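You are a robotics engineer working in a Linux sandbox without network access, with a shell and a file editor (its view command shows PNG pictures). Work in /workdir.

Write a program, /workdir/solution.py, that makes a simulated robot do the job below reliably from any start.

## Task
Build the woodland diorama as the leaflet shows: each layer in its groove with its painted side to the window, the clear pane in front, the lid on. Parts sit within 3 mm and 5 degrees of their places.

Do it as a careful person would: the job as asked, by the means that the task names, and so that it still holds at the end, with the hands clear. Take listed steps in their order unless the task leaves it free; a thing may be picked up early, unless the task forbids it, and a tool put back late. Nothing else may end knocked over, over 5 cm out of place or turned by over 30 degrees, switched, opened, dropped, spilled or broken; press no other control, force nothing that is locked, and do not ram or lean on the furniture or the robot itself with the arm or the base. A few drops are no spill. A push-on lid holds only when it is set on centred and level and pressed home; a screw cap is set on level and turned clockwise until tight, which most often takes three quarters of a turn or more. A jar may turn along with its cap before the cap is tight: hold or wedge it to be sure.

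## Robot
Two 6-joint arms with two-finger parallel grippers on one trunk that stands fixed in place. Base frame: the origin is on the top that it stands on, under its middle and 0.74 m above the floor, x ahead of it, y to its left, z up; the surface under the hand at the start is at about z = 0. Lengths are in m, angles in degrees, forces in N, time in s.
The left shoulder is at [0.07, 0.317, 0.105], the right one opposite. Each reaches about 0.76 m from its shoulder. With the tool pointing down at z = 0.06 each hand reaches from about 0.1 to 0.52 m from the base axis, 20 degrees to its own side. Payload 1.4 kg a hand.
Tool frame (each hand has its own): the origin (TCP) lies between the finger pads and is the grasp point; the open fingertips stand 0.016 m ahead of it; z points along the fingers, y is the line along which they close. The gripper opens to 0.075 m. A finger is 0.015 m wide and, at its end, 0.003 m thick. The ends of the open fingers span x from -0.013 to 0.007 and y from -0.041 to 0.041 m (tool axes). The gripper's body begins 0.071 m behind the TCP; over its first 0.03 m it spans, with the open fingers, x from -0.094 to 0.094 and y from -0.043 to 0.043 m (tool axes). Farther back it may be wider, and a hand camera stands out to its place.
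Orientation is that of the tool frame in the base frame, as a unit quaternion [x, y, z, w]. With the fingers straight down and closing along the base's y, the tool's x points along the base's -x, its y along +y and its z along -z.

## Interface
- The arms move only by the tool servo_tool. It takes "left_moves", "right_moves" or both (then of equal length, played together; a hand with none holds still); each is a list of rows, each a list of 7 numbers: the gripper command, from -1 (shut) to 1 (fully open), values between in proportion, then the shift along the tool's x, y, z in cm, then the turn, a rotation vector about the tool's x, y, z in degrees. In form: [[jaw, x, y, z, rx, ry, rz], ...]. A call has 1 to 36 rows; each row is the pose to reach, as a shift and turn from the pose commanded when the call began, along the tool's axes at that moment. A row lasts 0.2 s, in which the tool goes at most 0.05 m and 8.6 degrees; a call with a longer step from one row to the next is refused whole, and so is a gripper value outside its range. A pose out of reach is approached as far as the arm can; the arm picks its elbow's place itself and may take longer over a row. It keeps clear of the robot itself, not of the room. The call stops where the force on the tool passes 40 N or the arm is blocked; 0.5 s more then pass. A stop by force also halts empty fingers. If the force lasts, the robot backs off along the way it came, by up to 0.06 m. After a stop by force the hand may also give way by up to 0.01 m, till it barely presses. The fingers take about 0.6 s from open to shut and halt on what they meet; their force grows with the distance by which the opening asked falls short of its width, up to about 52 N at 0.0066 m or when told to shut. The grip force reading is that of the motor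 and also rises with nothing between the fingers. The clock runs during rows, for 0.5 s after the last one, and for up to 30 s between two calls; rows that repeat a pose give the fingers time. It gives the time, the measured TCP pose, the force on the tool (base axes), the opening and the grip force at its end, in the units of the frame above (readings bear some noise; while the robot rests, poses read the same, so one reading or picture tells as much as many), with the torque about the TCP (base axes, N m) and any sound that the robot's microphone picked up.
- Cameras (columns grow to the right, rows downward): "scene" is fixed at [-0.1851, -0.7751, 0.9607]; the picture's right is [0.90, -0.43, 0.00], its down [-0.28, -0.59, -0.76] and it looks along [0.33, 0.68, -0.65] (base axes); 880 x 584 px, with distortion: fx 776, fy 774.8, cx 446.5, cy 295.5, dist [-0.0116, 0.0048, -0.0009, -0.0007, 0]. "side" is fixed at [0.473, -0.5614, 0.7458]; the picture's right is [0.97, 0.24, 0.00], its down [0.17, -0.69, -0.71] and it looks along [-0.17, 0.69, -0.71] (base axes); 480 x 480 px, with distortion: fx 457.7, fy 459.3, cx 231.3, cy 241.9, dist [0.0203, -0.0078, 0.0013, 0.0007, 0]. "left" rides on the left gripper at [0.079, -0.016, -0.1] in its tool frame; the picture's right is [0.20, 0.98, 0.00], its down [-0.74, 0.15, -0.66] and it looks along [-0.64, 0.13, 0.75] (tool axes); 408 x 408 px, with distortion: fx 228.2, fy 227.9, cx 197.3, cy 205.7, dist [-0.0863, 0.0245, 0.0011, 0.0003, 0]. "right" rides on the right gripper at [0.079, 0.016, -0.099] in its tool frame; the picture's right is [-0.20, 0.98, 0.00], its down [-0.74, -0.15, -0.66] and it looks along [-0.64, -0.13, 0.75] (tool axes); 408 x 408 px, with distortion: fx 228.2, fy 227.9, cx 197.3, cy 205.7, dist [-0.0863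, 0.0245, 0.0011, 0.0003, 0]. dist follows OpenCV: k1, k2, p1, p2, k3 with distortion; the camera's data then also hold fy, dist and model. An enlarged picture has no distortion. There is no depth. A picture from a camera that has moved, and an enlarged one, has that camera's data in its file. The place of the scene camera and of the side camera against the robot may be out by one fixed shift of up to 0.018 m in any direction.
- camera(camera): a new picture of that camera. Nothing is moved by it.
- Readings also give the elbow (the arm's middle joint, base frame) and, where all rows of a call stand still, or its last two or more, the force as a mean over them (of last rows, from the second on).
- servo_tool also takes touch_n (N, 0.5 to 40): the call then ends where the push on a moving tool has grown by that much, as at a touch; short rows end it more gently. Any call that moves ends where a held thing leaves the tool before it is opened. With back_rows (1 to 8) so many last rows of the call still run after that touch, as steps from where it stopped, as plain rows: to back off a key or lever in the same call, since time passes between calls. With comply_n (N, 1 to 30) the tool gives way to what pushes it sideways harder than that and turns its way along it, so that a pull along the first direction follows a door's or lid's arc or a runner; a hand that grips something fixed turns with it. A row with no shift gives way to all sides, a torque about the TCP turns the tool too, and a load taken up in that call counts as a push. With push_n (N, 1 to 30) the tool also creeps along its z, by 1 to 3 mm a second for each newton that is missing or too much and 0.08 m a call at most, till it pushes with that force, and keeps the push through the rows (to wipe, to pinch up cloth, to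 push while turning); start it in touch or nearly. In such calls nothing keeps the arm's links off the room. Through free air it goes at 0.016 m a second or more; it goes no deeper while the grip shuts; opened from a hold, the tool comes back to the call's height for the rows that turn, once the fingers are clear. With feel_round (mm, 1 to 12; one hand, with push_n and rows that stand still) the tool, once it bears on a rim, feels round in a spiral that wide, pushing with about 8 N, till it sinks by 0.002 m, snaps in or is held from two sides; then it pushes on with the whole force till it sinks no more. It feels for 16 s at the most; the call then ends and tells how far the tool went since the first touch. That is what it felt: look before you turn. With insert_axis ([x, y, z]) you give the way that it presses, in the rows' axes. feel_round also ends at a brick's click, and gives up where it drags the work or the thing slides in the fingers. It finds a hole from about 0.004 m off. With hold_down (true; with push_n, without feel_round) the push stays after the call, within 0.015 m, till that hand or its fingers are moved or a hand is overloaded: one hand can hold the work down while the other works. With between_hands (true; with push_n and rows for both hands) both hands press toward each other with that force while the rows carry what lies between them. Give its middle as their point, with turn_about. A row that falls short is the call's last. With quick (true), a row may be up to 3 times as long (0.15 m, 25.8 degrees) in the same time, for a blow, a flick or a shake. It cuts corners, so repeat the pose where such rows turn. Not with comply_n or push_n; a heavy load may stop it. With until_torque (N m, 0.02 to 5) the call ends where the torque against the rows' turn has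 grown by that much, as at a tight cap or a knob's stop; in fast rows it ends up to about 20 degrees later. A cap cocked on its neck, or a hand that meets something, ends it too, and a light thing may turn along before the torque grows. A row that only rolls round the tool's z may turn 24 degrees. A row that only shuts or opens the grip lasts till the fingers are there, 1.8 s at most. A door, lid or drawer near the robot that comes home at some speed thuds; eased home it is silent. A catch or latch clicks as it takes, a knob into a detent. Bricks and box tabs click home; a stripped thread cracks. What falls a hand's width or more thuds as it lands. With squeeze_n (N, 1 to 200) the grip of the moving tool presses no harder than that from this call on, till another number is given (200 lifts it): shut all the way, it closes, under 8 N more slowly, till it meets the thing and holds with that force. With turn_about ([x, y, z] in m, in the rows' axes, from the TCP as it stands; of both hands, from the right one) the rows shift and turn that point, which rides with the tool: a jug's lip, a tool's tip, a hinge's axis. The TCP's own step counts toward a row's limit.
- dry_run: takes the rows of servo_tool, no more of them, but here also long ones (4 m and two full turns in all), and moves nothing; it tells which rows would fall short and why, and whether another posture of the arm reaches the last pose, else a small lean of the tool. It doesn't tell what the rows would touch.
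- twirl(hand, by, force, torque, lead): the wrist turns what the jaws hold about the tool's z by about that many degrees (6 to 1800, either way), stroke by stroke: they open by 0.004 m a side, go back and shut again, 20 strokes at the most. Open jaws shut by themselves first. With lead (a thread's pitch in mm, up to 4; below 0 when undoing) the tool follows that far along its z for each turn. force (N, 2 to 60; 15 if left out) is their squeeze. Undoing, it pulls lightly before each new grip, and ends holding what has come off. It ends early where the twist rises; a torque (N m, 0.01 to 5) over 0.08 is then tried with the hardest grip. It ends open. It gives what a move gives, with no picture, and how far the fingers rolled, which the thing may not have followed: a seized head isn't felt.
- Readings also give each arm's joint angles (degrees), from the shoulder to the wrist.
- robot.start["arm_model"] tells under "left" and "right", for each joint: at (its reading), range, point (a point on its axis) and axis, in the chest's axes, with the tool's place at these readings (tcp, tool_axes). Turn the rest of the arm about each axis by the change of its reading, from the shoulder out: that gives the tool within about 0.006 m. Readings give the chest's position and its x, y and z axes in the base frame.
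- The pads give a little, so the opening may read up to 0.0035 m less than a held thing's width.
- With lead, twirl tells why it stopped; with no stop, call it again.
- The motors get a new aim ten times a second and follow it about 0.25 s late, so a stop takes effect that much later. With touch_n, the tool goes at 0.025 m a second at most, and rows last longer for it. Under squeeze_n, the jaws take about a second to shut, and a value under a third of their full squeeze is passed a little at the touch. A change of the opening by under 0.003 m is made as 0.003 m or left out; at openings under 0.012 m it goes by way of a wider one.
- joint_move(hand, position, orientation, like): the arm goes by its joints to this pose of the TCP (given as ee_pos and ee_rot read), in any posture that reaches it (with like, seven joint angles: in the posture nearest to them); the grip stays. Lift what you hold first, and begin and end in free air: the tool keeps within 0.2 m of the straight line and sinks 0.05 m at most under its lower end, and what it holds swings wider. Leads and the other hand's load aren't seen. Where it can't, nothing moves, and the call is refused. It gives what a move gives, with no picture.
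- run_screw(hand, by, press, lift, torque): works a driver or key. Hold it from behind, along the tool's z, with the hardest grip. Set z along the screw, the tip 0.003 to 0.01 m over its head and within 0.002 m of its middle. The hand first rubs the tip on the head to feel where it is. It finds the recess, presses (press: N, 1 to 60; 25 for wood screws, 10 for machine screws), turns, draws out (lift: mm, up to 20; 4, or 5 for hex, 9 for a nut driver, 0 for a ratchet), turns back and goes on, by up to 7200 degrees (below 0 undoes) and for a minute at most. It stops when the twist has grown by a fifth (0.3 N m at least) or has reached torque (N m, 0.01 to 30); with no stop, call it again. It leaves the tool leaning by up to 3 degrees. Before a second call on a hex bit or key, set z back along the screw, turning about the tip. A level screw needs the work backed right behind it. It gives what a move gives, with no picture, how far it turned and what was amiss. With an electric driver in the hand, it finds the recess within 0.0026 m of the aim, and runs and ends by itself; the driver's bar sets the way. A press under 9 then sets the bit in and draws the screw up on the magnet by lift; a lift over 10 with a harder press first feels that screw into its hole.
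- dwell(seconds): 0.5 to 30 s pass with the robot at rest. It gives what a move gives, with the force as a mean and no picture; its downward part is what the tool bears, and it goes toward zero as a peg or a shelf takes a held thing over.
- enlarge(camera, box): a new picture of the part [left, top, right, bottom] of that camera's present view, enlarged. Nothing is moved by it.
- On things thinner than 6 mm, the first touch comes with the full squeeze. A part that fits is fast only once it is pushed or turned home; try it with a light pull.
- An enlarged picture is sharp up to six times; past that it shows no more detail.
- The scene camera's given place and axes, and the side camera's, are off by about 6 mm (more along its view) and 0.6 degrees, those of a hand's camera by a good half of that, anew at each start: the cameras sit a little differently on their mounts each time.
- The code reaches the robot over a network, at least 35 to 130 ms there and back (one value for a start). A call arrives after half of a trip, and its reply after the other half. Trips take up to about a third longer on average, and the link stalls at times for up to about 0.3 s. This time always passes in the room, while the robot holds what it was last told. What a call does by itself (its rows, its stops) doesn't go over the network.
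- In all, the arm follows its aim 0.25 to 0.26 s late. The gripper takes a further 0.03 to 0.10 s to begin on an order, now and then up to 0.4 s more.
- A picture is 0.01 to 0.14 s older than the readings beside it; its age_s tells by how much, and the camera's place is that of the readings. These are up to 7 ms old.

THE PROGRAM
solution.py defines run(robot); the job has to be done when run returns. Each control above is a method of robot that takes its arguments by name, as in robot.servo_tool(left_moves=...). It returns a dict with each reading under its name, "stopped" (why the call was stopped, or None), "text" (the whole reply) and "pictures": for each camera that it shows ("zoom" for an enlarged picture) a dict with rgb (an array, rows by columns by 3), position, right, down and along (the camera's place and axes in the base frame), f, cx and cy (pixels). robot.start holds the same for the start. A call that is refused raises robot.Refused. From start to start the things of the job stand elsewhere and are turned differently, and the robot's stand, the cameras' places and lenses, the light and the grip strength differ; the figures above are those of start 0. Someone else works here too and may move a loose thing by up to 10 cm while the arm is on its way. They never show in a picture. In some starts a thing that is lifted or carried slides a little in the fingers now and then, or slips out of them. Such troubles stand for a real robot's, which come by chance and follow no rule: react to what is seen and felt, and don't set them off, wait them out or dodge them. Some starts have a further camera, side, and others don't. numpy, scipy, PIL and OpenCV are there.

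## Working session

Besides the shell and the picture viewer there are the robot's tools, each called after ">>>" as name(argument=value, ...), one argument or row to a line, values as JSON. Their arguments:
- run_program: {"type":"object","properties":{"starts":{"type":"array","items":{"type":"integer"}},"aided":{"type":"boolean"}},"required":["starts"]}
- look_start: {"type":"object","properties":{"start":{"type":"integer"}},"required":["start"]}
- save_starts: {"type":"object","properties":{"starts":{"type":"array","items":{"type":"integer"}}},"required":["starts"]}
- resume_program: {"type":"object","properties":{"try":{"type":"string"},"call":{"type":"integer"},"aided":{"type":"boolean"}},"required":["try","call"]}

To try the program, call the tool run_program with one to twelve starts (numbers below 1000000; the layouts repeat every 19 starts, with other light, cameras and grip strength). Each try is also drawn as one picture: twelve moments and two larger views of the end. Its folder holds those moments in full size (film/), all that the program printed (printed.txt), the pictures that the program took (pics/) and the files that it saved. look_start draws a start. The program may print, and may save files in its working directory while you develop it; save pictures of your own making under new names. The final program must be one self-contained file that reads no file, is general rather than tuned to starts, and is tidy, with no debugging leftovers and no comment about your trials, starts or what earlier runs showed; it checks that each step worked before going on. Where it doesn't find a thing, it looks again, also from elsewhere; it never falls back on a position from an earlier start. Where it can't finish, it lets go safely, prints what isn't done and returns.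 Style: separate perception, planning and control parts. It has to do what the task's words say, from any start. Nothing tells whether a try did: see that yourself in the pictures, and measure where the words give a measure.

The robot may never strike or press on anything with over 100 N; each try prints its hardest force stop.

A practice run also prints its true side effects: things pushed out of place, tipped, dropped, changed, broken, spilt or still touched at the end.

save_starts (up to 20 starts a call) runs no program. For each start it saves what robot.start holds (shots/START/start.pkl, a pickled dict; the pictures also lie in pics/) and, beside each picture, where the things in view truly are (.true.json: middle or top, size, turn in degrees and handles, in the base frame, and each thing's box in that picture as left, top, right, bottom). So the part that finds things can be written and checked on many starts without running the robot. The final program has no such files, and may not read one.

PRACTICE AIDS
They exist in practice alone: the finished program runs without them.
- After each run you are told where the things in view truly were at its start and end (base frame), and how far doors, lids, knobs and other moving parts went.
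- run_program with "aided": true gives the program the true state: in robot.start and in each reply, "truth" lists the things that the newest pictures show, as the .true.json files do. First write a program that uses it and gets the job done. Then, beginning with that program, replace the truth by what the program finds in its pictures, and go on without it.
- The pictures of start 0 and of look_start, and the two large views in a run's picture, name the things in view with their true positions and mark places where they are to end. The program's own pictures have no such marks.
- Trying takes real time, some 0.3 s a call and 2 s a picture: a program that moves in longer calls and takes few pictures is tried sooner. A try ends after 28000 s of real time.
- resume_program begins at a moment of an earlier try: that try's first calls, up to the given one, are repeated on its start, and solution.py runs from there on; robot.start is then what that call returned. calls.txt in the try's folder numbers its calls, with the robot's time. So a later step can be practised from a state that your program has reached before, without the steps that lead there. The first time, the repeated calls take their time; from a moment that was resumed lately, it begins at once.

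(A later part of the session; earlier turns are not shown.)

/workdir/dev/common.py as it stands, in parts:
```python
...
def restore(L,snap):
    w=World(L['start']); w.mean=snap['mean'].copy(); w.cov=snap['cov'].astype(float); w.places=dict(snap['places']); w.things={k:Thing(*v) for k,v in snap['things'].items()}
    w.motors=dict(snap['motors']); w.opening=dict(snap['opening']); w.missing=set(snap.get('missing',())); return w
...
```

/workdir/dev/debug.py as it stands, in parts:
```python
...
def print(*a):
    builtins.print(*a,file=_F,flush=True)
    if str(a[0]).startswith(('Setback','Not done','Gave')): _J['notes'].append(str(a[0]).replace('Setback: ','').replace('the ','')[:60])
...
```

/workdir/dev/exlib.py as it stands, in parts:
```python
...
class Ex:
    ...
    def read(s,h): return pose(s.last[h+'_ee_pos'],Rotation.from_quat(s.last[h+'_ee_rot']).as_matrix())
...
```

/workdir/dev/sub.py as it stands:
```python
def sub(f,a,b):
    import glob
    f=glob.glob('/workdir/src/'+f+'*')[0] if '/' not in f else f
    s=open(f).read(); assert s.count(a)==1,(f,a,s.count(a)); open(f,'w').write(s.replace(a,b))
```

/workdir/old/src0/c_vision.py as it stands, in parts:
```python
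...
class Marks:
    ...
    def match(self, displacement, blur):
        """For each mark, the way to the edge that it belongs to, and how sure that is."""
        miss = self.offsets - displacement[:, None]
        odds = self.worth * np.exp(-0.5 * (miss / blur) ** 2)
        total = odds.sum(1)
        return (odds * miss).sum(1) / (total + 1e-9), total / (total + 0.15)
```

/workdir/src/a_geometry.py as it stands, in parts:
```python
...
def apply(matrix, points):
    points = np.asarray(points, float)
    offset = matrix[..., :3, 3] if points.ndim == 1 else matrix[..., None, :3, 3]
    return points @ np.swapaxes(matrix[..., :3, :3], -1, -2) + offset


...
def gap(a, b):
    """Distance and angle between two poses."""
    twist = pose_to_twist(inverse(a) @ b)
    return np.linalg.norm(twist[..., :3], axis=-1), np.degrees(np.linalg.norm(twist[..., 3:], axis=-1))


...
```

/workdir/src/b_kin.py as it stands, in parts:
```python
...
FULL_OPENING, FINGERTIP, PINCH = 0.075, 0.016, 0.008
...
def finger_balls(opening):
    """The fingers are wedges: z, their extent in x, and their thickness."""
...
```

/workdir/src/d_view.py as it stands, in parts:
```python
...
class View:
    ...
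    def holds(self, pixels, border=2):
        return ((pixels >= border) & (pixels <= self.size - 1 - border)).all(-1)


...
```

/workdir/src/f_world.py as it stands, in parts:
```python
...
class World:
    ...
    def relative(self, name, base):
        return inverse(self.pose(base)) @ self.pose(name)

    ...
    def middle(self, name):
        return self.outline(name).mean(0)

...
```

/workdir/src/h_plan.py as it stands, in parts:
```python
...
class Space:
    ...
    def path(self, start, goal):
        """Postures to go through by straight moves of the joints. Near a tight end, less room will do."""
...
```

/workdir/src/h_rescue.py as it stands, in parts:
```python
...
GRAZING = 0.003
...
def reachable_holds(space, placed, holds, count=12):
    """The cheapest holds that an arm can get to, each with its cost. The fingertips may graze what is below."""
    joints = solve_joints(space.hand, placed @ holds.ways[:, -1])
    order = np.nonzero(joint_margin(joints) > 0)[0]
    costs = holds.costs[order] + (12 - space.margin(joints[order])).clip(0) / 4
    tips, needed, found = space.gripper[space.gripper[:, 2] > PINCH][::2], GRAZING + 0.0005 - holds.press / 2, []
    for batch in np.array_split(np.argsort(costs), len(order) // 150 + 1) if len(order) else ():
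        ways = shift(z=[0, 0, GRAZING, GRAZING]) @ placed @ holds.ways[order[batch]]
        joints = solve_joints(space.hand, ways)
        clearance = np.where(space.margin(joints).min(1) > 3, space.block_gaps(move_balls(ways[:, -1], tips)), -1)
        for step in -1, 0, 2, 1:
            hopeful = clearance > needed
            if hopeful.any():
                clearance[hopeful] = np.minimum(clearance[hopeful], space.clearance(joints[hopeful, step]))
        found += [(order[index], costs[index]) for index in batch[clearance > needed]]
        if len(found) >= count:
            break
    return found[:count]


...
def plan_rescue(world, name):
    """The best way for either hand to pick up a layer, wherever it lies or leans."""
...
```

```bash
cd /workdir && cat dev/debug.py && cat dev/brief.sh && for s in 9 11 13; do echo == $s; sh dev/brief.sh runs/035_start$s/debug.txt | head -70 | cut -c1-200; done
```

```text
# ---- debug harness (development only)
import pickle, time, traceback, builtins
np.set_printoptions(precision=1, suppress=True, linewidth=200)
_LOG=[]; _T0=time.time(); _J={'notes':[]}; _F=open('debug.txt','w')
def print(*a):
    builtins.print(*a,file=_F,flush=True)
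    if str(a[0]).startswith(('Setback','Not done','Gave')): _J['notes'].append(str(a[0]).replace('Setback: ','').replace('the ','')[:60])
def _tw(m): return np.round(pose_to_twist(m)*[1000,1000,1000,57.3,57.3,57.3],1)+0.0
def _wrap(cls,name,after=None,before=None):
    f=getattr(cls,name,None)
    if f is None: return
    def g(self,*a,**k):
        if before: before(self,*a,**k)
        r=f(self,*a,**k)
        if after: after(self,r,*a,**k)
        return r
    setattr(cls,name,g)
_views={}
def _fit(w,f,view,name,*a,**k):
    if not hasattr(view,'_d'): view._d=dict(camera=view.camera,cast=view.cast,jpg=cv2.imencode('.jpg',view.rgb,[1,92,cv2.IMWRITE_JPEG_SAMPLING_FACTOR,cv2.IMWRITE_JPEG_SAMPLING_FACTOR_444])[1],pose=view.pose,focal=view.focal,centre=view.centre,dist=view.dist)
    st=RANDOM.bit_generator.state
    c=w.sight(view,name).colour_match(f.pose) if f.count else []
    RANDOM.bit_generator.state=st
    print(f'    fit#{len(_LOG)} {view.camera} {name} {f.score:.2f} n{f.count} c{np.mean(c) if len(c) else -1:.2f}/{len(c)}',_tw(inverse(w.in_camera(view.camera,name)())@f.pose))
    _LOG.append(dict(view=view._d,name=name,fit=tuple(f),world=_snap(w),call=_J['n']))
def _snap(w): return dict(mean=w.mean.copy(),cov=w.cov.astype(np.float32),places=dict(w.places),things={k:tuple(v) for k,v in w.things.items()},missing=set(w.missing),motors=dict(w.motors),opening=dict(w.opening),mounts=w.mounts)
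_wrap(World,'fit',_fit)
_wrap(Job,'__init__',lambda j,r,*a:_J.update(j=j))
_ALL=[c for c in list(globals().values()) if isinstance(c,type) and c.__name__ in('Job','Scout','Hands','Builder')]
for _c in _ALL:
  for _n in ('survey','pick','seat','hand_over','take_stock','press_home','locate','set_down','lift_case','find_standing','check_seated','find_fallen','find_in_fingers','search_site','pick_up','finish'):
    _wrap(_c,_n,before=lambda j,*a,_n=_n,**k:print(f'{_n} {[x for x in a if isinstance(x,str)]} t={j.arms.readings["time_s"]} real={time.time()-_T0:.0f} call={_J["n"]}'))
  _wrap(_c,'watch',lambda j,r,name,*a,**k:print('  off seat',_tw(inverse(SEATS.get(name,np.eye(4)))@j.world.relative(name,'case')),'in hand',_tw(twist_to_pose(j.world.value(name)))))
  def _grip(j,r,hand,name):
    t=j.world.relative(hand,name); print('  grip',hand,'pinch',apply(t,[0,0,PINCH])*1000,'z',t[:3,2].round(2).tolist(),'w',j.arms.readings[hand+'_width'],j.arms.readings[hand+'_grasp_force'])
  _wrap(_c,'close_on',_grip)
  _wrap(_c,'check_seated',lambda j,r,name:(print('  SEATED',name,_tw(inverse(SEATS[name])@j.world.relative(name,'case')))))
  _wrap(_c,'survey',lambda j,r:[print('  ',n,t.parent,_tw(j.world.relative(n,t.parent))) for n,t in j.world.things.items()])
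_fp=find_part; _FINDS=[]
def _vd(view): return dict(camera=view.camera,cast=view.cast,jpg=cv2.imencode('.png',view.rgb)[1],pose=view.pose,focal=view.focal,centre=view.centre,dist=view.dist)
def find_part(name,G,prior):
    r=_fp(name,G,prior); print(f'  FIND#{len(_FINDS)}',name,type(prior).__name__,len(G),f'score {r[1]:.2f} middle',apply(r[0],FALLEN_MODELS[name].middle)*1000,'y',r[0][:3,1].round(2).tolist(),'z',r[0][:3,2].round(2).tolist(),*([_tw(inverse(prior.last)@r[0])] if hasattr(prior,'last') else []))
    _FINDS.append(dict(name=name,found=r,site=prior.site,last=getattr(prior,'last',None),glimpses=[(_vd(v),_snap(x)) for v,x in G])); pickle.dump(_FINDS,open('finds.pkl','wb')); return r
_pr=plan_rescue
def plan_rescue(w,n,*a):
    r=_pr(w,n,*a); print('  RESCUE',f'{r.cost:.1f} {r.hand} open{r.opening} tip{np.round(apply(r.held,(0,0,FINGERTIP))*1000).astype(int)} pitch{gap(r.way[-1],r.held)[1]:.0f} p{r.press*1000:.0f} lift{np.round(r.lift*100).astype(int)}'); return r
_wrap(Eyes,'tell_lookalikes_apart',lambda e,r:print('  INSPECT',_tw(inverse(_J['p'])@e.world.pose('case'))),lambda e:_J.update(p=e.world.pose('case')))
_pc=plan_case_lift
def plan_case_lift(w):
    r=_pc(w); print('  RESCUE case',f'{r.cost:.1f} {r.hand} tip{np.round(apply(r.held,(0,0,FINGERTIP))*1000).astype(int)} pitch{gap(r.way[-1],r.held)[1]:.0f}'); return r
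_wrap(Arms,'settle',lambda s,r,*a,**k:print(f'  settled {r*1000:.1f} in',_J['n']-_J['s']),lambda *a,**k:_J.update(s=_J['n']))
class _Spy:
    def __init__(s,r): s._r=r; _J['n']=0; _J['calls']=[]
    def __getattr__(s,n):
        f=getattr(s._r,n)
        if n in('start','Refused'): return f
        def g(**k):
            z=f(**k); _J['n']+=1
            for h in [h for h in HANDS if h+'_moves' in k]:
                a=_J['j'].arms; row=np.array(k[h+'_moves'][-1]); aim=a.aim[h]@twist_to_pose(np.r_[row[1:4]/100,np.radians(row[4:])])
                print(f'      call{_J["n"]} {h} rows{len(k[h+"_moves"])} lag',solve_joints(h,aim)-solve_joints(h,read_pose(z,h)),f'strain {gap(aim,read_pose(z,h))[0]*1000:.1f}','F',z[h+'_ft_force'],'w',z[h+'_width'],z['stopped'] or '')
                extra=[l for l in z['text'].split('\n') if not l.startswith(('left_','right_','chest','time_s','truth')) and l.strip() and 'joints allow' not in l]
                if extra: print('      TEXT',' / '.join(extra)[:400])
                _J['calls'].append((k,aim,{a:b for a,b in z.items() if a not in('pictures','text')},_J['n']))
            if z.get('truth') and z.get('pictures'): _J.setdefault('truth',[]).append((_J['n'],z['truth']))
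            return z
        return g
_run=run
def _revive(robot,name):
    """A Job in the state in which an earlier try ended."""
    import glob
    L=pickle.load(open(glob.glob(f'/workdir/runs/{name}/log.pkl')[0],'rb')); now=robot.start
    robot.start=L['start']; j=Job(robot); w=j.world; s=L['end']; _J['start']=L['start']
    w.mean=s['mean'].copy(); w.cov=s['cov'].astype(float); w.places=dict(s['places']); w.things={k:Thing(*v) for k,v in s['things'].items()}; w.motors=dict(s['motors']); w.opening=dict(s['opening']); w.missing=set(s['missing'])
    a=j.arms
    if 'arms' in L: a.aim,a.jaw=L['arms']
    else:
        for k,_,z,n in L['calls']:
            h='left' if 'left_moves' in k else 'right'; row=np.array(k[h+'_moves'][-1]); a.aim[h]=a.aim[h]@twist_to_pose(np.r_[row[1:4]/100,np.radians(row[4:])]); a.jaw[h]=row[0]
            if z['stopped']: a.aim={h:read_pose(z,h) for h in HANDS}
    a.readings=now if 'left_ee_pos' in now else L['calls'][-1][2]; w.note_readings(a.readings)
    j.done=[n for n in SEATS if w.things.get(n) and w.things[n].parent=='case']
    return j
def run(robot):
    try: _run(_Spy(robot))
    except Exception as e: print(traceback.format_exc()[-900:]); _J['notes'].append('EXC '+repr(e)[:100])
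    w=_J['j'].world
    for h in HANDS: print(h,*[f'{k} {np.round(w.value((h,k)),2).tolist()}' for k in ('offset','sag','slack')],_tw(twist_to_pose(w.value((h,'mount')))))
    pickle.dump(dict(log=_LOG,calls=_J['calls'],truth=_J.get('truth'),end=_snap(w),arms=(_J['j'].arms.aim,_J['j'].arms.jaw),start=_J.get('start') or dict(robot.start)),open('log.pkl','wb'))
    builtins.print(f'done={len(_J["j"].done)} real={time.time()-_T0:.0f} cpu={time.process_time():.0f} calls={_J["n"]}',' | '.join(_J['notes'])[-500:])
grep -E "^(Setback|Gave|find_|pick_up|hand_over|set_down|lift_case|Traceback|[A-Za-z]*Error)|FIND|INSPECT|RESCUE|SEATED" "$@" | sed -E 's/ +/ /g; s/ layer//; s/real=//; s/ middle//' | cut -c1-150
== 9
 INSPECT [-1.7 0.9 0. 0. 0. 0.4]
Setback: DROP blue.
find_fallen ['blue'] t=91.7 174 call=34
 FIND#0 blue OnGround 4 score 0.27 [303.8 93. 56.8] y [0.92, 0.3, -0.24] z [0.22, 0.09, 0.97]
 FIND#1 blue OnGround 8 score 0.25 [304.7 93.4 56.1] y [0.92, 0.33, -0.23] z [0.21, 0.07, 0.97]
 RESCUE 1.2 left open0.024 tip[-37 0 78] pitch0 p0 lift[-1 0 9]
pick_up ['blue'] t=129.8 262 call=52
Setback: the blue sticks in the rack.
find_fallen ['blue'] t=178.8 312 call=71
 FIND#2 blue OnGround 4 score 0.29 [312.2 100.1 56.5] y [0.93, 0.34, -0.12] z [0.11, 0.04, 0.99]
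 FIND#3 blue OnGround 8 score 0.26 [311.8 100.5 56.3] y [0.93, 0.35, -0.1] z [0.1, 0.04, 0.99]
 RESCUE 0.9 left open0.024 tip[-9 0 78] pitch0 p0 lift[-1 0 9]
pick_up ['blue'] t=218.3 389 call=89
Setback: the blue sticks in the rack.
find_fallen ['blue'] t=268.4 436 call=106
 FIND#4 blue OnGround 4 score 0.22 [315.6 100. 57.4] y [0.92, 0.37, -0.11] z [0.1, 0.03, 0.99]
 FIND#5 blue OnGround 8 score 0.22 [316.2 98.8 56.3] y [0.93, 0.36, -0.11] z [0.11, 0.04, 0.99]
 RESCUE 1.0 left open0.024 tip[-32 0 77] pitch0 p0 lift[-1 0 9]
pick_up ['blue'] t=306.3 517 call=124
Setback: the blue sticks in the rack.
find_fallen ['blue'] t=362.0 563 call=143
 FIND#6 blue OnGround 4 score 0.26 [317.8 104.1 56.4] y [0.93, 0.36, -0.06] z [0.06, 0.02, 1.0]
 FIND#7 blue OnGround 8 score 0.26 [317.6 102.7 56.2] y [0.93, 0.35, -0.09] z [0.08, 0.03, 1.0]
 RESCUE 1.2 left open0.024 tip[28 0 81] pitch0 p0 lift[-1 0 9]
pick_up ['blue'] t=394.7 620 call=161
Setback: the blue sticks in the rack.
Gave up blue
Setback: DROP blue.
 SEATED yellow [0. 0. 0. 0. 0. 0.]
Setback: the red is not where it was expected.
find_fallen ['red'] t=536.6 784 call=235
 FIND#8 red OnGround 4 score 0.10 [324.4 104. 55.7] y [0.92, 0.34, -0.17] z [0.16, 0.06, 0.98]
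 FIND#9 red OnGround 8 score 0.06 [327.9 107.8 57.7] y [0.93, 0.35, -0.05] z [0.05, 0.02, 1.0]
Setback: the fingers missed the red.
Setback: the red is not where it was expected.
find_fallen ['red'] t=638.5 914 call=281
 FIND#10 red OnGround 4 score 0.03 [361.8 118.6 65.5] y [-0.78, -0.21, -0.59] z [0.5, -0.78, -0.37]
 FIND#11 red OnGround 8 score 0.06 [327.4 109.2 57. ] y [0.93, 0.36, -0.02] z [0.02, 0.01, 1.0]
Setback: the red is not where it was expected.
find_fallen ['red'] t=711.3 1005 call=315
 FIND#12 red OnGround 4 score 0.06 [322.3 105.4 60.1] y [0.93, 0.33, -0.13] z [0.11, 0.08, 0.99]
 FIND#13 red OnGround 8 score 0.13 [327.9 109.8 57.2] y [0.94, 0.35, -0.01] z [0.01, -0.0, 1.0]
Setback: the red is not where it was expected.
Gave up red
set_down ['blue'] t=778.5 1085 call=339
== 11
 INSPECT [ 2.1 -5.6 0. 0. 0. -0.1]
Setback: DROP blue.
find_fallen ['blue'] t=80.3 148 call=35
 FIND#0 blue OnGround 4 score 0.28 [327.2 58.5 56.7] y [0.96, 0.15, -0.23] z [0.22, 0.05, 0.97]
 FIND#1 blue OnGround 8 score 0.25 [328. 56.8 57.4] y [0.96, 0.13, -0.23] z [0.23, 0.03, 0.97]
 RESCUE 1.8 left open0.024 tip[26 0 83] pitch0 p0 lift[-1 0 6]
pick_up ['blue'] t=125.2 237 call=54
Setback: the blue sticks in the rack.
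find_fallen ['blue'] t=169.2 276 call=72
 FIND#2 blue OnGround 4 score 0.26 [336.4 17.5 57. ] y [0.98, 0.2, -0.06] z [0.06, 0.01, 1.0]
 FIND#3 blue OnGround 8 score 0.25 [336.7 19.5 56.7] y [0.97, 0.21, -0.08] z [0.08, 0.02, 1.0]
 RESCUE 1.0 left open0.024 tip[ 7 0 79] pitch0 p0 lift[-1 0 9]
pick_up ['blue'] t=211.2 359 call=90
Setback: the blue sticks in the rack.
find_fallen ['blue'] t=261.1 402 call=107
 FIND#4 blue OnGround 4 score 0.31 [336.6 14.6 56.9] y [0.98, 0.2, -0.05] z [0.05, 0.02, 1.0]
 FIND#5 blue OnGround 8 score 0.24 [338.2 14. 56.5] y [0.97, 0.2, -0.09] z [0.09, 0.02, 1.0]
 RESCUE 1.5 left open0.024 tip[-43 0 68] pitch0 p0 lift[-2 0 13]
pick_up ['blue'] t=294.2 458 call=125
Setback: the blue sticks in the rack.
find_fallen ['blue'] t=345.1 507 call=143
 FIND#6 blue OnGround 4 score 0.27 [336.8 15.2 56.6] y [0.98, 0.21, -0.06] z [0.06, 0.01, 1.0]
 FIND#7 blue OnGround 8 score 0.25 [337.2 15.5 56.8] y [0.97, 0.21, -0.09] z [0.09, 0.02, 1.0]
 RESCUE 1.0 left open0.024 tip[-42 0 73] pitch0 p0 lift[ 0 0 13]
pick_up ['blue'] t=385.4 574 call=162
Setback: the blue sticks in the rack.
Gave up blue
Setback: DROP purp.
find_fallen ['purple'] t=464.7 657 call=196
 FIND#8 purple OnGround 4 score 0.07 [ -0. 117.6 3.7] y [-0.01, 0.01, 1.0] z [0.0, 1.0, -0.01]
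 FIND#9 purple OnGround 8 score -0.00 [333.4 22.6 57.9] y [0.97, 0.21, -0.1] z [-0.11, -0.0, -0.99]
 FIND#10 purple OnGround 12 score 0.04 [ 0.4 118.9 2.7] y [0.0, -0.02, 1.0] z [0.0, 1.0, 0.02]
 FIND#11 purple OnGround 12 score 0.05 [ 0.1 117.6 3.4] y [-0.0, -0.01, 1.0] z [0.0, 1.0, 0.01]
 RESCUE 3.9 right open0.042 tip[23 -2 87] pitch0 p3 lift[0 0 9]
pick_up ['purple'] t=566.3 821 call=227
find_in_fingers ['purple', 'right'] t=605.7 842 call=239
 FIND#12 purple InFingers 5 score 0.19 [281.9 -83.8 398.4] y [-0.06, -0.97, -0.24] z [-0.39, 0.24, -0.89] [ 8. -11.1 -8.4 -2.4 -0.7 -0.2]
hand_over ['purple'] t=628.3 881 call=253
Setback: the purple cannot be passed to the other hand.
hand_over ['purple'] t=628.3 887 call=256
Setback: the purple cannot be passed to the other hand.
hand_over ['purple'] t=628.3 891 call=259
Setback: the purple cannot be passed to the other hand.
hand_over ['purple'] t=628.3 896 call=262
Setback: the purple cannot be passed to the other hand.
Gave up purple
Setback: DROP gree.
find_fallen ['green'] t=669.4 937 call=280
 FIND#13 green OnGround 4 score 0.08 [351.8 77.2 69.3] y [0.87, 0.16, 0.48] z [-0.46, -0.12, 0.88]
 FIND#14 green OnGround 8 score 0.10 [353.2 78.3 63.5] y [0.87, 0.18, 0.46] z [0.45, 0.08, -0.89]
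Setback: the fingers cannot get at the green.
find_fallen ['green'] t=720.5 1022 call=299
 FIND#15 green OnGround 4 score 0.08 [349.9 77.7 70.9] y [0.86, 0.19, 0.48] z [0.47, 0.1, -0.88]
 FIND#16 green OnGround 8 score 0.06 [343.8 112.5 67.7] y [0.87, 0.18, 0.46] z [-0.45, -0.09, 0.89]
Setback: the green is not where it was expected.
find_fallen ['green'] t=782.0 1091 call=318
 FIND#17 green OnGround 4 score 0.11 [352.1 77.5 66.5] y [0.86, 0.17, 0.47] z [-0.46, -0.12, 0.88]
 FIND#18 green OnGround 8 score 0.14 [351. 78.8 67.8] y [0.86, 0.19, 0.48] z [-0.47, -0.11, 0.88]
 RESCUE 3.0 right open0.024 tip[11 0 92] pitch0 p0 lift[0 0 6]
pick_up ['green'] t=834.6 1161 call=336
find_in_fingers ['green', 'right'] t=878.9 1189 call=352
 FIND#19 green InFingers 5 score 0.23 [ 410.3 -136.3 278.7] y [0.26, -0.84, -0.48] z [-0.96, -0.28, -0.03] [ 0.4 0.1 -0.6 0.3 0.4 -0.7]
hand_over ['green'] t=897.7 1218 call=364
hand_over ['green'] t=932.7 1259 call=380
 SEATED green [0. 0. 0. 0. 0. 0.]
set_down ['blue'] t=991.6 1346 call=416
set_down ['purple'] t=1014.6 1364 call=422
== 13
 INSPECT [0.3 1. 0. 0. 0. 0. ]
Setback: DROP blue.
find_fallen ['blue'] t=83.9 162 call=35
 FIND#0 blue OnGround 4 score 0.17 [318.3 449.1 72.4] y [0.81, 0.3, 0.5] z [-0.55, 0.12, 0.83]
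 FIND#1 blue OnGround 8 score 0.22 [318.2 449.8 70.9] y [0.82, 0.31, 0.48] z [-0.53, 0.1, 0.84]
 RESCUE 0.9 left open0.024 tip[-33 0 76] pitch0 p0 lift[ 0 0 13]
pick_up ['blue'] t=125.0 267 call=54
find_in_fingers ['blue', 'left'] t=170.2 296 call=69
 FIND#2 blue InFingers 5 score 0.09 [311. 142.6 257. ] y [-0.22, -0.84, 0.49] z [-0.93, 0.34, 0.16] [-1.7 -2.3 6.8 -0.1 1.4 -0.9]
hand_over ['blue'] t=188.0 328 call=81
 SEATED blue [0. 0. 0. 0. 0. 0.]
Setback: DROP gree.
find_fallen ['green'] t=271.3 429 call=131
 FIND#3 green OnGround 4 score 0.15 [407. 434.4 57.9] y [0.93, 0.33, 0.16] z [-0.14, -0.06, 0.99]
 FIND#4 green OnGround 8 score 0.20 [406.7 434.5 57.7] y [0.93, 0.34, 0.15] z [-0.14, -0.05, 0.99]
 RESCUE 1.4 left open0.024 tip[30 0 76] pitch0 p0 lift[1 0 6]
pick_up ['green'] t=305.1 494 call=149
Setback: the green sticks in the rack.
find_fallen ['green'] t=349.4 533 call=167
 FIND#5 green OnGround 4 score 0.19 [411.5 430.9 57.4] y [0.93, 0.36, 0.07] z [-0.06, -0.04, 1.0]
 FIND#6 green OnGround 8 score 0.18 [412. 430.6 58.2] y [0.93, 0.36, 0.07] z [0.06, 0.05, -1.0]
 RESCUE 1.9 left open0.024 tip[17 0 23] pitch5 p0 lift[1 0 9]
pick_up ['green'] t=384.2 596 call=185
Setback: the green sticks in the rack.
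find_fallen ['green'] t=431.0 641 call=203
 FIND#7 green OnGround 4 score 0.17 [416. 437.4 57.5] y [0.93, 0.36, 0.08] z [-0.08, -0.01, 1.0]
 FIND#8 green OnGround 8 score 0.19 [416.1 439.1 57.2] y [0.93, 0.36, 0.09] z [-0.08, -0.03, 1.0]
 RESCUE 2.0 left open0.024 tip[-48 0 80] pitch0 p0 lift[1 0 6]
pick_up ['green'] t=477.0 710 call=222
Setback: the green sticks in the rack.
find_fallen ['green'] t=527.5 755 call=242
 FIND#9 green OnGround 4 score 0.17 [425.6 444.2 59.2] y [0.92, 0.37, 0.11] z [-0.09, -0.07, 0.99]
 FIND#10 green OnGround 8 score 0.22 [427.1 443.9 57. ] y [0.93, 0.36, 0.1] z [0.09, 0.04, -1.0]
 RESCUE 2.1 left open0.024 tip[-23 0 23] pitch6 p0 lift[1 0 9]
pick_up ['green'] t=577.0 824 call=262
Setback: the green sticks in the rack.
Gave up green
Setback: DROP lid.
 SEATED lid [0. 0. 0. 0. 0. 0.]
set_down ['green'] t=688.9 939 call=325
```

```bash
cd /workdir && cat src/b_kin.py | sed -n 55,107p; sed -n 1,193p src/c_kit.py
```

```text
    wrist_out = (SHOULDER_OUT + UPPER_ARM * np.sin(shoulder) + FOREARM * np.sin(fore)
                 - FOREARM_RISE * np.cos(fore) + WRIST_LINK * np.sin(wrist))
    singular = np.min([joints[..., 2] - 28, 80 - np.abs(joints[..., 4]), (wrist_out - 0.06) * 300], 0)
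    return np.minimum(np.minimum(joints - JOINT_LOW, JOINT_HIGH - joints).min(-1), singular)


def gravity_torques(hand, joints):
    """Roughly what the arm's weight puts on each joint, in N m."""
    frames = arm_frames(hand, joints)
    centres = (0, 0, 0.13), (0.12, 0, 0.055), (0.06, 0, 0.05), (0.04, 0, 0), (-0.04, 0, -0.09)
    weights = 12.0, 9.0, 4.5, 4.0, 7.0
    moments = [weight * apply(frame, centre) for weight, frame, centre in zip(weights, frames, centres)]
    torques = np.zeros(np.shape(joints))
    for joint, (link, axis) in enumerate([(0, 1), (1, 1), (2, 1), (3, 2), (3, 0)], 1):
        lever = sum(moments[joint - 1:]) - sum(weights[joint - 1:]) * frames[link][..., :3, 3]
        torques[..., joint] = lever[..., 0] * frames[link][..., 1, axis] - lever[..., 1] * frames[link][..., 0, axis]
    return torques


def finger_balls(opening):
    """The fingers are wedges: z, their extent in x, and their thickness."""
    sections = [(0.0145, -0.006, 0.004, 0.003), (0.01, -0.011, 0.005, 0.004), (0.004, -0.016, 0.005, 0.005),
                (-0.004, -0.023, 0.006, 0.007), (-0.012, -0.03, 0.006, 0.009), (-0.021, -0.039, 0.007, 0.013),
                (-0.032, -0.052, 0.009, 0.019), (-0.046, -0.074, 0.012, 0.026), (-0.064, -0.096, 0.014, 0.032)]
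    return np.concatenate([
        ball_row((low + size / 2, y, z), (high - size / 2, y, z), size / 2)
        for z, low, high, size in sections for y in both((opening + size) / 2)])


@lru_cache(maxsize=64)
def gripper_balls(hand, opening):
    camera = (0.088, -SIDE[hand] * 0.018, -0.11)
    return np.concatenate(
        [finger_balls(opening), ball_row((-0.044, 0, -0.11), (-0.044, 0, -0.17), 0.039),
         ball_row((-0.082, -0.02, -0.1), (-0.082, 0.02, -0.1), 0.02),
         ball_row((-0.01, 0, -0.11), camera, 0.016), ball_row(camera, camera, 0.027)]
        + [ball_row((-0.085, y, -0.082), (0.001, y, -0.082), 0.018) for y in (-0.034, 0, 0.034)])


FOOT_BALLS, FOOT_PLATE = ball_row((0, 0, -0.07), (0, 0, 0), 0.062), np.array([0.04, 0.102, 0.02])
LINK_BALLS = (np.r_[ball_row((0, 0, 0), (0, 0, 0.21), 0.045), [(0, 0, UPPER_ARM, 0.06)]],
              np.r_[[(0.05, 0, 0.05, 0.058)], ball_row((0.1, 0, FOREARM_RISE), (FOREARM, 0, FOREARM_RISE), 0.044)],
              np.array([(0.03, 0, 0.03, 0.045), (WRIST_LINK, 0, 0.065, 0.045)]))
POLE_BALLS = np.concatenate([ball_row((0, 0, 0.02), (0, 0, 0.08), 0.06), ball_row((-0.01, 0, 0.1), (-0.16, 0, 0.53), 0.035),
                             ball_row((-0.16, 0, 0.58), (-0.1, 0, 0.66), 0.08)])


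def arm_balls(hand, joints, carried):
    """Balls round the foot and upper arm, round the forearm and wrist, and what the tool carries."""
    frames = arm_frames(hand, joints)
    upper, fore, wrist = (move_balls(frame, balls) for frame, balls in zip(frames, LINK_BALLS))
    foot = move_balls(pose(ARM_FOOT[hand]) + 0 * frames[0], FOOT_BALLS)
    return np.concatenate([foot, upper], -2), np.concatenate([fore, wrist], -2), move_balls(frames[-1], carried)


# ======================================================================
# The kit. A thing's x runs along the layers, y from the window to the
# back, z up from its underside.
# ======================================================================

# Materials. BACKGROUND may have any colour, and stands for tinted glass too. SCENERY is
# fine fretwork: it may hide things, and has no known edges.
(BACKGROUND, SCENERY, GLASS, DARK_WOOD, PALE_WOOD, PLYWOOD, FLOOR, BOARD, PAPER,
 BLUE, PURPLE, TEAL, GREEN, YELLOW, RED, BLACK, COPPER, ANY_PAINT) = range(18)

# The leaflet's order, from the back groove to the front one. The pane has a copper band on top.
LAYERS = {"blue layer": BLUE, "purple layer": PURPLE, "teal layer": TEAL, "green layer": GREEN,
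          "yellow layer": YELLOW, "red layer": RED, "black layer": BLACK, "clear pane": COPPER}

GROOVE_PITCH, GROOVE_HALF, RIB_FACE, WALL_INSIDE, WALL_OUTSIDE = 0.02, 0.0026, 0.0598, 0.0659, 0.0738
END_INSIDE, END_OUTSIDE, CASE_FLOOR, GROOVE_BOTTOM, CASE_RIM, POST_TOP = 0.08, 0.0858, 0.02, 0.0215, 0.103, 0.123
LAYER_HALF, LAYER_HEIGHT, LAYER_FACE, BAND_BOTTOM = 0.065, 0.1, 0.002, 0.088
BOARD_TOP, HOLDER_TOP, SLOT_PITCH = 0.008, 0.028, 0.045
SLOTS = {"rack": (np.arange(6) - 2.5) * SLOT_PITCH, "board": np.array([-0.122, -0.08])}
LID_SKIRT, LID_HEIGHT, KNOB_MIDDLE, KNOB_RADIUS = 0.025, 0.0309, 0.045, 0.013
LID_ON_BOARD = shift(y=0.042, z=BOARD_TOP)

# Where each part belongs in the case, in the order of the work.
SEATS = {name: shift(y=(3.5 - k) * GROOVE_PITCH, z=GROOVE_BOTTOM) for k, name in enumerate(LAYERS)}
SEATS["lid"] = shift(z=GROOVE_BOTTOM + LAYER_HEIGHT - LID_SKIRT)
EITHER_WAY_ROUND = ("clear pane", "lid")
# From some sides the case and the rack look much the same when they are shifted by a groove or a slot, or turned round.
PITCHES = {"case": GROOVE_PITCH, **dict.fromkeys(SLOTS, SLOT_PITCH)}
CASE_LOOKALIKES = [shift(y=grooves * GROOVE_PITCH) @ turn("z", way) for way in (0, 180) for grooves in range(-2, 3)]
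RACK_LOOKALIKES = [shift(y=slots * SLOT_PITCH) for slots in range(-2, 3)]

# The lower rim of each layer's window, as x and z in mm, and the boxes (x, x, z, z) that fretwork fills.
SKYLINES = {PURPLE: [(-54, 45.5), (-37, 60), (-22, 48), (-7, 56), (14, 43), (31, 50), (54, 41.5)],
            TEAL: [(-54, 30), (-36, 30), (0, 38), (28, 39.5), (54, 34.5)],
            GREEN: [(-54, 21), (-5, 24), (54, 19)], YELLOW: [(-54, 20), (-10, 17), (54, 17)],
            RED: [(-54, 14.5), (54, 14.5)], BLACK: [(-54, 12.5), (54, 12.5)], ANY_PAINT: [(-54, 12), (54, 12)]}
FRETWORK = {GREEN: [(-50, -9, 20, 61), (28, 53, 19, 57)], YELLOW: [(-12, 54, 15, 33)], RED: [(-47, -2, 14, 36)],
            BLACK: [(-54, -38, 12, 74), (-38, 44, 64, 74), (44, 54, 12, 74)], ANY_PAINT: [(-54, 54, 12, 74)]}
MOON, MOON_RADIUS = np.array([0.0235, 0.0615]), 0.007

# back is the material of the face toward +y, if that differs.
Solid = namedtuple("Solid", "corners material back", defaults=[None])


def corners(xs, ys, zs):
    return np.array(list(product(xs, ys, zs)), float)


def prism(outline, axis, ends):
    return np.array([np.insert(np.array(point, float), axis, end) for point in outline for end in ends])


def circle(radius):
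    angles = np.radians(np.arange(0, 360, 30))
    return radius * np.c_[np.cos(angles), np.sin(angles)]


def block(xs, ys, zs):
    """An obstacle: the pose of its middle and its half sizes."""
    points = corners(xs, ys, zs)
    return pose(points.mean(0)), np.ptp(points, axis=0) / 2


class Model:
    """How a thing looks (convex solids, with marks along their edges) and the blocks that it fills."""

    def __init__(self, solids, blocks, spacing=0.008, lowest_mark=-1.0):
        self.solids, self.blocks = solids, blocks
        everything = np.concatenate([solid.corners for solid in solids])
        self.bounds = corners(*zip(everything.min(0), everything.max(0)))
        self.feet = apply(blocks[0][0], corners(*map(both, blocks[0][1])))[::2]
        self.middle, self.radius = self.bounds.mean(0), np.linalg.norm(np.ptp(everything, axis=0)) / 2
        self.planes = [np.unique(ConvexHull(solid.corners).equations.round(8) + 0.0, axis=0) for solid in solids]
        self.materials = [np.where(planes[:, 1] > 0.99, solid.back or solid.material, solid.material)
                          for solid, planes in zip(solids, self.planes)]
        marks = []
        for solid, planes in zip(solids, self.planes):
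            touching = (np.abs(solid.corners @ planes[:, :3].T + planes[:, 3]) < 1e-6).astype(int)
            for a, b in solid.corners[np.argwhere(np.triu(touching @ touching.T, 1) >= 2)]:
                count = int(np.linalg.norm(b - a) / spacing + 0.8) * (solid.material > SCENERY)
                marks += [np.r_[a + (b - a) * (k + 0.5) / count, unit(b - a)] for k in range(count)]
        marks = np.array([mark for mark in marks if mark[2] > lowest_mark])
        marks = marks[np.unique((marks[:, :3] / 0.0005).round(), axis=0, return_index=True)[1]]
        self.points, self.tangents = marks[:, :3], marks[:, 3:]

    def first_hit(self, eye, rays):
        """The multiple of each ray at which it meets the thing (infinite if it misses), and the material."""
        depth, material = np.full(len(rays), np.inf), np.full(len(rays), BACKGROUND)
        near = np.nonzero(np.linalg.norm(np.cross(unit(rays), self.middle - eye), axis=1) < self.radius)[0]
        rays = rays[near].T
        for planes, kinds in zip(self.planes, self.materials) if len(near) else ():
            slope = planes[:, :3] @ rays + 1e-12
            cut = -(planes[:, :3] @ eye + planes[:, 3])[:, None] / slope
            entries = np.where(slope < 0, cut, 0)
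            entry = entries.max(0)
            hit = (entry < np.where(slope > 0, cut, np.inf).min(0)) & (entry < depth[near])
            depth[near[hit]], material[near[hit]] = entry[hit], kinds[entries[:, hit].argmax(0)]
        return depth, material


def case_model():
    low, front, back = 0.01, (-END_INSIDE, -END_OUTSIDE), (END_INSIDE, END_OUTSIDE)
    solids = [Solid(corners(both(0.08), both(0.092), (0, 0.0192)), DARK_WOOD),
              Solid(corners(both(RIB_FACE), both(END_INSIDE), (low, CASE_FLOOR)), FLOOR),
              Solid(corners(both(WALL_INSIDE), back, (low, CASE_RIM)), DARK_WOOD),
              Solid(corners(both(WALL_INSIDE), front, (low, 0.03)), DARK_WOOD),
              Solid(corners(both(WALL_INSIDE), front, (0.095, CASE_RIM)), DARK_WOOD),
              Solid(corners(both(RIB_FACE), (-0.084, -0.082), (0.029, 0.096)), BACKGROUND)]
    blocks = [block(both(0.08), both(0.092), (0, CASE_FLOOR)),
              block(both(WALL_OUTSIDE), front, (0, CASE_RIM)), block(both(WALL_OUTSIDE), back, (0, CASE_RIM))]
    for side in both(1):
        wall, rib = (side * WALL_INSIDE, side * WALL_OUTSIDE), (side * RIB_FACE, side * WALL_INSIDE)
        skin, shoulder = side * (RIB_FACE + 0.0001), CASE_RIM - 0.0047
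        solids += [Solid(corners(wall, both(END_OUTSIDE), (low, CASE_RIM)), DARK_WOOD),
                   Solid(corners((side * 0.0558, wall[0]), front, (low, CASE_RIM)), DARK_WOOD)]
        blocks.append(block((rib[0], wall[1]), both(END_OUTSIDE), (0, CASE_RIM)))
        for middle in np.arange(-4, 5) * GROOVE_PITCH:
            wide, narrow = (np.clip(middle + np.array(both(half)), -END_INSIDE, END_INSIDE)
                            for half in (GROOVE_PITCH / 2 - GROOVE_HALF, 0.0051))
            # A rib is pale, but its flanks lie in the groove's shadow.
            solids += [Solid(corners((rib[0], skin), wide, (CASE_FLOOR, shoulder)), PALE_WOOD),
                       Solid(corners((skin, rib[1]), wide, (CASE_FLOOR, shoulder)), DARK_WOOD),
                       Solid(np.r_[corners(rib, wide, [shoulder]), corners(rib, narrow, [CASE_RIM])], PALE_WOOD)]
        for end in both(1):
            post = (end * 0.0778, end * END_OUTSIDE)
            tip = corners((side * 0.0662, side * 0.071), (end * 0.078, end * 0.0828), [POST_TOP])
            solids.append(Solid(np.r_[corners(wall, post, (CASE_RIM, 0.1155)), tip], DARK_WOOD))
            blocks.append(block(wall, post, (0, POST_TOP)))
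    return Model(solids, blocks, lowest_mark=0.002)


def layer_model(paint):
    faces, inner, bar = both(LAYER_FACE), 0.054, 0.074
    blocks = [block(both(LAYER_HALF), faces, (0, LAYER_HEIGHT))]
    if paint == COPPER:
        return Model([Solid(corners(both(LAYER_HALF), faces, (BAND_BOTTOM, LAYER_HEIGHT)), paint)], blocks, 0.002)
    foot = 0.008 if paint in SKYLINES else LAYER_HEIGHT
    outlines = [[(side * x, z) for side in both(1) for x, z in ((0.062, 0), (LAYER_HALF, 0.003), (LAYER_HALF, foot))]]
    if paint in SKYLINES:
        skyline = np.array(SKYLINES[paint]) / 1000
        outlines += [product(both(LAYER_HALF), (bar, LAYER_HEIGHT))]
        outlines += [product((side * inner, side * LAYER_HALF), (foot, bar)) for side in both(1)]
        outlines += [(a, b, (a[0], foot), (b[0], foot)) for a, b in zip(skyline, skyline[1:])]
        extras = [Solid(corners(box[:2], faces, box[2:]), SCENERY) for box in np.array(FRETWORK.get(paint, [])) / 1000]
    else:
        extras = [Solid(prism(MOON + circle(MOON_RADIUS), 1, (-LAYER_FACE - 0.0001, 0)), PAPER)]
    return Model([Solid(prism(outline, 1, faces), paint, PLYWOOD) for outline in outlines] + extras, blocks, 0.004)


def stand_model(slots):
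    holders = [Solid(corners(both(0.035), (y + side * GROOVE_HALF, y + side * 0.0086), (BOARD_TOP, HOLDER_TOP)),
                     PALE_WOOD) for y in slots for side in both(1)]
    blocks = [block(both(0.035), (y - 0.0086, y + 0.0086), (0, HOLDER_TOP)) for y in slots]
    return Model([Solid(corners(both(0.1), both(0.14), (0, BOARD_TOP)), BOARD)] + holders,
                 [block(both(0.1), both(0.14), (0, BOARD_TOP))] + blocks, lowest_mark=0.006)


def lid_model():
    top = LID_SKIRT, LID_HEIGHT
    solids = [Solid(corners(both(0.061), both(0.0103), top), DARK_WOOD),
              Solid(corners(both(0.061), both(0.077), (0.0265, 0.0275)), BACKGROUND),
              Solid(prism(circle(KNOB_RADIUS), 2, (LID_HEIGHT, 0.055)), SCENERY)]
    for side in both(1):
        solids += [Solid(corners((side * 0.06, side * 0.079), both(0.091), top), DARK_WOOD),
                   Solid(corners(both(0.079), (side * 0.076, side * 0.091), top), DARK_WOOD),
                   Solid(corners((side * 0.075, side * 0.079), both(0.091), (0, LID_SKIRT)), DARK_WOOD),
                   Solid(corners(both(0.079), (side * 0.087, side * 0.091), (0, LID_SKIRT)), DARK_WOOD)]
    blocks = [block(both(0.079), both(0.091), (0, LID_HEIGHT)), block(both(0.012), both(0.012), (LID_HEIGHT, 0.055))]
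    return Model(solids, blocks, 0.005)


def leaflet_model():
    """A sloping sheet on an easel; the wall stands right behind it."""
    sheet = shift(y=-0.0965) @ turn("x", -27)
    middle, half = block(both(0.215), (0, 0.2), (0, 0.3))
    blocks = [(sheet @ middle, half), block(both(0.215), (0.03, 0.1), (0, 0.265))]
    return Model([Solid(apply(sheet, corners(both(0.21), (0, 0.001), (0, 0.297))), PAPER)], blocks)


MODELS = {"case": case_model(), "lid": lid_model(), "leaflet": leaflet_model(),
          **{name: stand_model(slots) for name, slots in SLOTS.items()},
          **{name: layer_model(paint) for name, paint in LAYERS.items()}}

# The faint edges of the pane's glass are only looked for when it has fallen.
FALLEN_MODELS = {**MODELS, "clear pane": Model(
    MODELS["clear pane"].solids + [Solid(corners(both(LAYER_HALF), both(LAYER_FACE), (0, BAND_BOTTOM)), GLASS)],
    MODELS["clear pane"].blocks, 0.004)}

# Stand-ins for the layers in the slots, until their paints are known.
UNKNOWN_LAYERS = {(stand, slot): shift(y=y, z=BOARD_TOP) for stand in SLOTS for slot, y in enumerate(SLOTS[stand])}
MODELS.update(dict.fromkeys(UNKNOWN_LAYERS, layer_model(ANY_PAINT)))
```

```bash
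cd /workdir && cp -r src old/src_035 && cat > dev/t_res.py <<'EOF'
# plan_rescue on logged worlds: python dev/t_res.py RUNGLOB
exec(open('/workdir/dev/common.py').read())
import re,time
def cases(pattern):
    for d in sorted(glob.glob(f'/workdir/runs/{pattern}')):
        if not os.path.exists(d+'/log.pkl'): continue
        lines=open(d+'/debug.txt').read().split('\n'); L=None; last=None; name=None; seen=set()
        for l in lines:
            m=re.match(r'\s+fit#(\d+)',l)
            if m: last=int(m[1])
            m=re.match(r"find_fallen \['(.*)'\]",l)
            if m: name=m[1]
            if ('RESCUE' in l and 'case' not in l) or 'cannot get at' in l:
                L=L or pickle.load(open(d+'/log.pkl','rb'))
                yield os.path.basename(d),last,name,restore(L,L['log'][last]['world']),name in seen
                seen.add(name)
if __name__=='__main__':
  for d,i,name,w,again in cases(sys.argv[1]):
    if again and len(sys.argv)<3: continue
    st=min(('case','rack','board'),key=lambda s:np.linalg.norm(w.middle(s)-w.middle(name))); P=w.relative(name,st)
    t=time.time()
    try: r=plan_rescue(w,name); s=f'{r.cost:.1f} {r.hand} open{r.opening} tip{np.round(apply(r.held,(0,0,FINGERTIP))*1000).astype(int)} pitch{gap(r.way[-1],r.held)[1]:.0f}'
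    except NoWay: s='NONE'
    print(d,i,name[:6],st,np.round(apply(P,(0,0,.05))*1000).astype(int),'n',P[:3,1].round(2),s,f'{time.time()-t:.0f}s',flush=True)
EOF
python - <<'EOF'
exec(open('/workdir/dev/sub.py').read())
sub('h_r','''    tips, needed, found = space.gripper[space.gripper[:, 2] > PINCH][::2], GRAZING + 0.0005 - holds.press / 2, []
''','''    swept = np.concatenate([finger_balls(share * holds.opening) for share in (1, 0.6, 0.2)])
    tips, needed, found = swept[swept[:, 2] > PINCH][::2], GRAZING + 0.0005 - holds.press / 2, []
''')
EOF
export OMP_NUM_THREADS=1 OPENBLAS_NUM_THREADS=1; (timeout 560 python dev/t_res.py '035_start1*' > /tmp/a.txt 2>&1 &) ; timeout 560 python dev/t_res.py '035_start[789]'; sleep 20; cat /tmp/a.txt
```

```text
035_start7 130 green  rack [173 -29   2] n [0.   0.01 1.  ] 3.7 left open0.042 tip[34 -2 87] pitch0 1s
035_start8 131 blue l rack [-159  255    7] n [ 0.11  0.04 -0.99] 11.8 left open0.024 tip[-60   0  10] pitch48 1s
035_start8 305 green  rack [17 84 58] n [-0.    0.96  0.3 ] 2.7 left open0.024 tip[57  0 84] pitch0 1s
035_start9 148 blue l rack [ 6 54 57] n [-0.    0.96 -0.27] 4.5 right open0.024 tip[56  0 31] pitch0 1s
035_start10 133 blue l rack [57 22 46] n [0.18 0.61 0.77] 1.7 left open0.024 tip[41  0 78] pitch0 1s
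035_start10 215 green  rack [ -1 123  16] n [0.   0.28 0.96] 6.8 left open0.028 tip[59 -1 65] pitch0 1s
035_start10 298 yellow case [-15 -23 127] n [0.01 1.   0.05] 0.7 right open0.024 tip[26  0 78] pitch0 1s
035_start11 132 blue l rack [34 55 56] n [-0.01  0.97 -0.25] 1.7 left open0.024 tip[54  0 79] pitch0 1s
035_start11 368 purple rack [-115 -246    6] n [0.01 0.   1.  ] 3.6 right open0.042 tip[27 -3 87] pitch0 1s
035_start11 446 green  rack [-3 92 65] n [-0.02  0.89  0.46] NONE 1s
035_start12 132 purple rack [-76 -12  58] n [-0.16  0.96  0.24] 0.9 left open0.024 tip[-2  0 80] pitch0 1s
035_start12 205 green  rack [158  49   6] n [0.06 0.01 1.  ] 3.4 left open0.042 tip[10 -5 12] pitch0 1s
035_start12 274 red la rack [ 40 -18  72] n [0.05 0.99 0.12] 2.0 left open0.024 tip[41  0 72] pitch0 1s
035_start13 130 blue l rack [-40  -1  71] n [-0.01  0.88  0.47] 0.8 left open0.024 tip[-27   0  79] pitch0 1s
035_start13 200 green  rack [ 3 77 57] n [0.   0.99 0.15] NONE 1s
035_start14 130 blue l case [  0 152   2] n [-0.01  0.   -1.  ] NONE 1s
035_start14 271 teal l board [-167  -29    7] n [-0.05 -0.    1.  ] 2.2 right open0.042 tip[27 -7 87] pitch0 1s
035_start14 348 red la rack [30 51 29] n [0.23 0.09 0.97] 2.8 left open0.028 tip[-59  -7  60] pitch0 1s
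```

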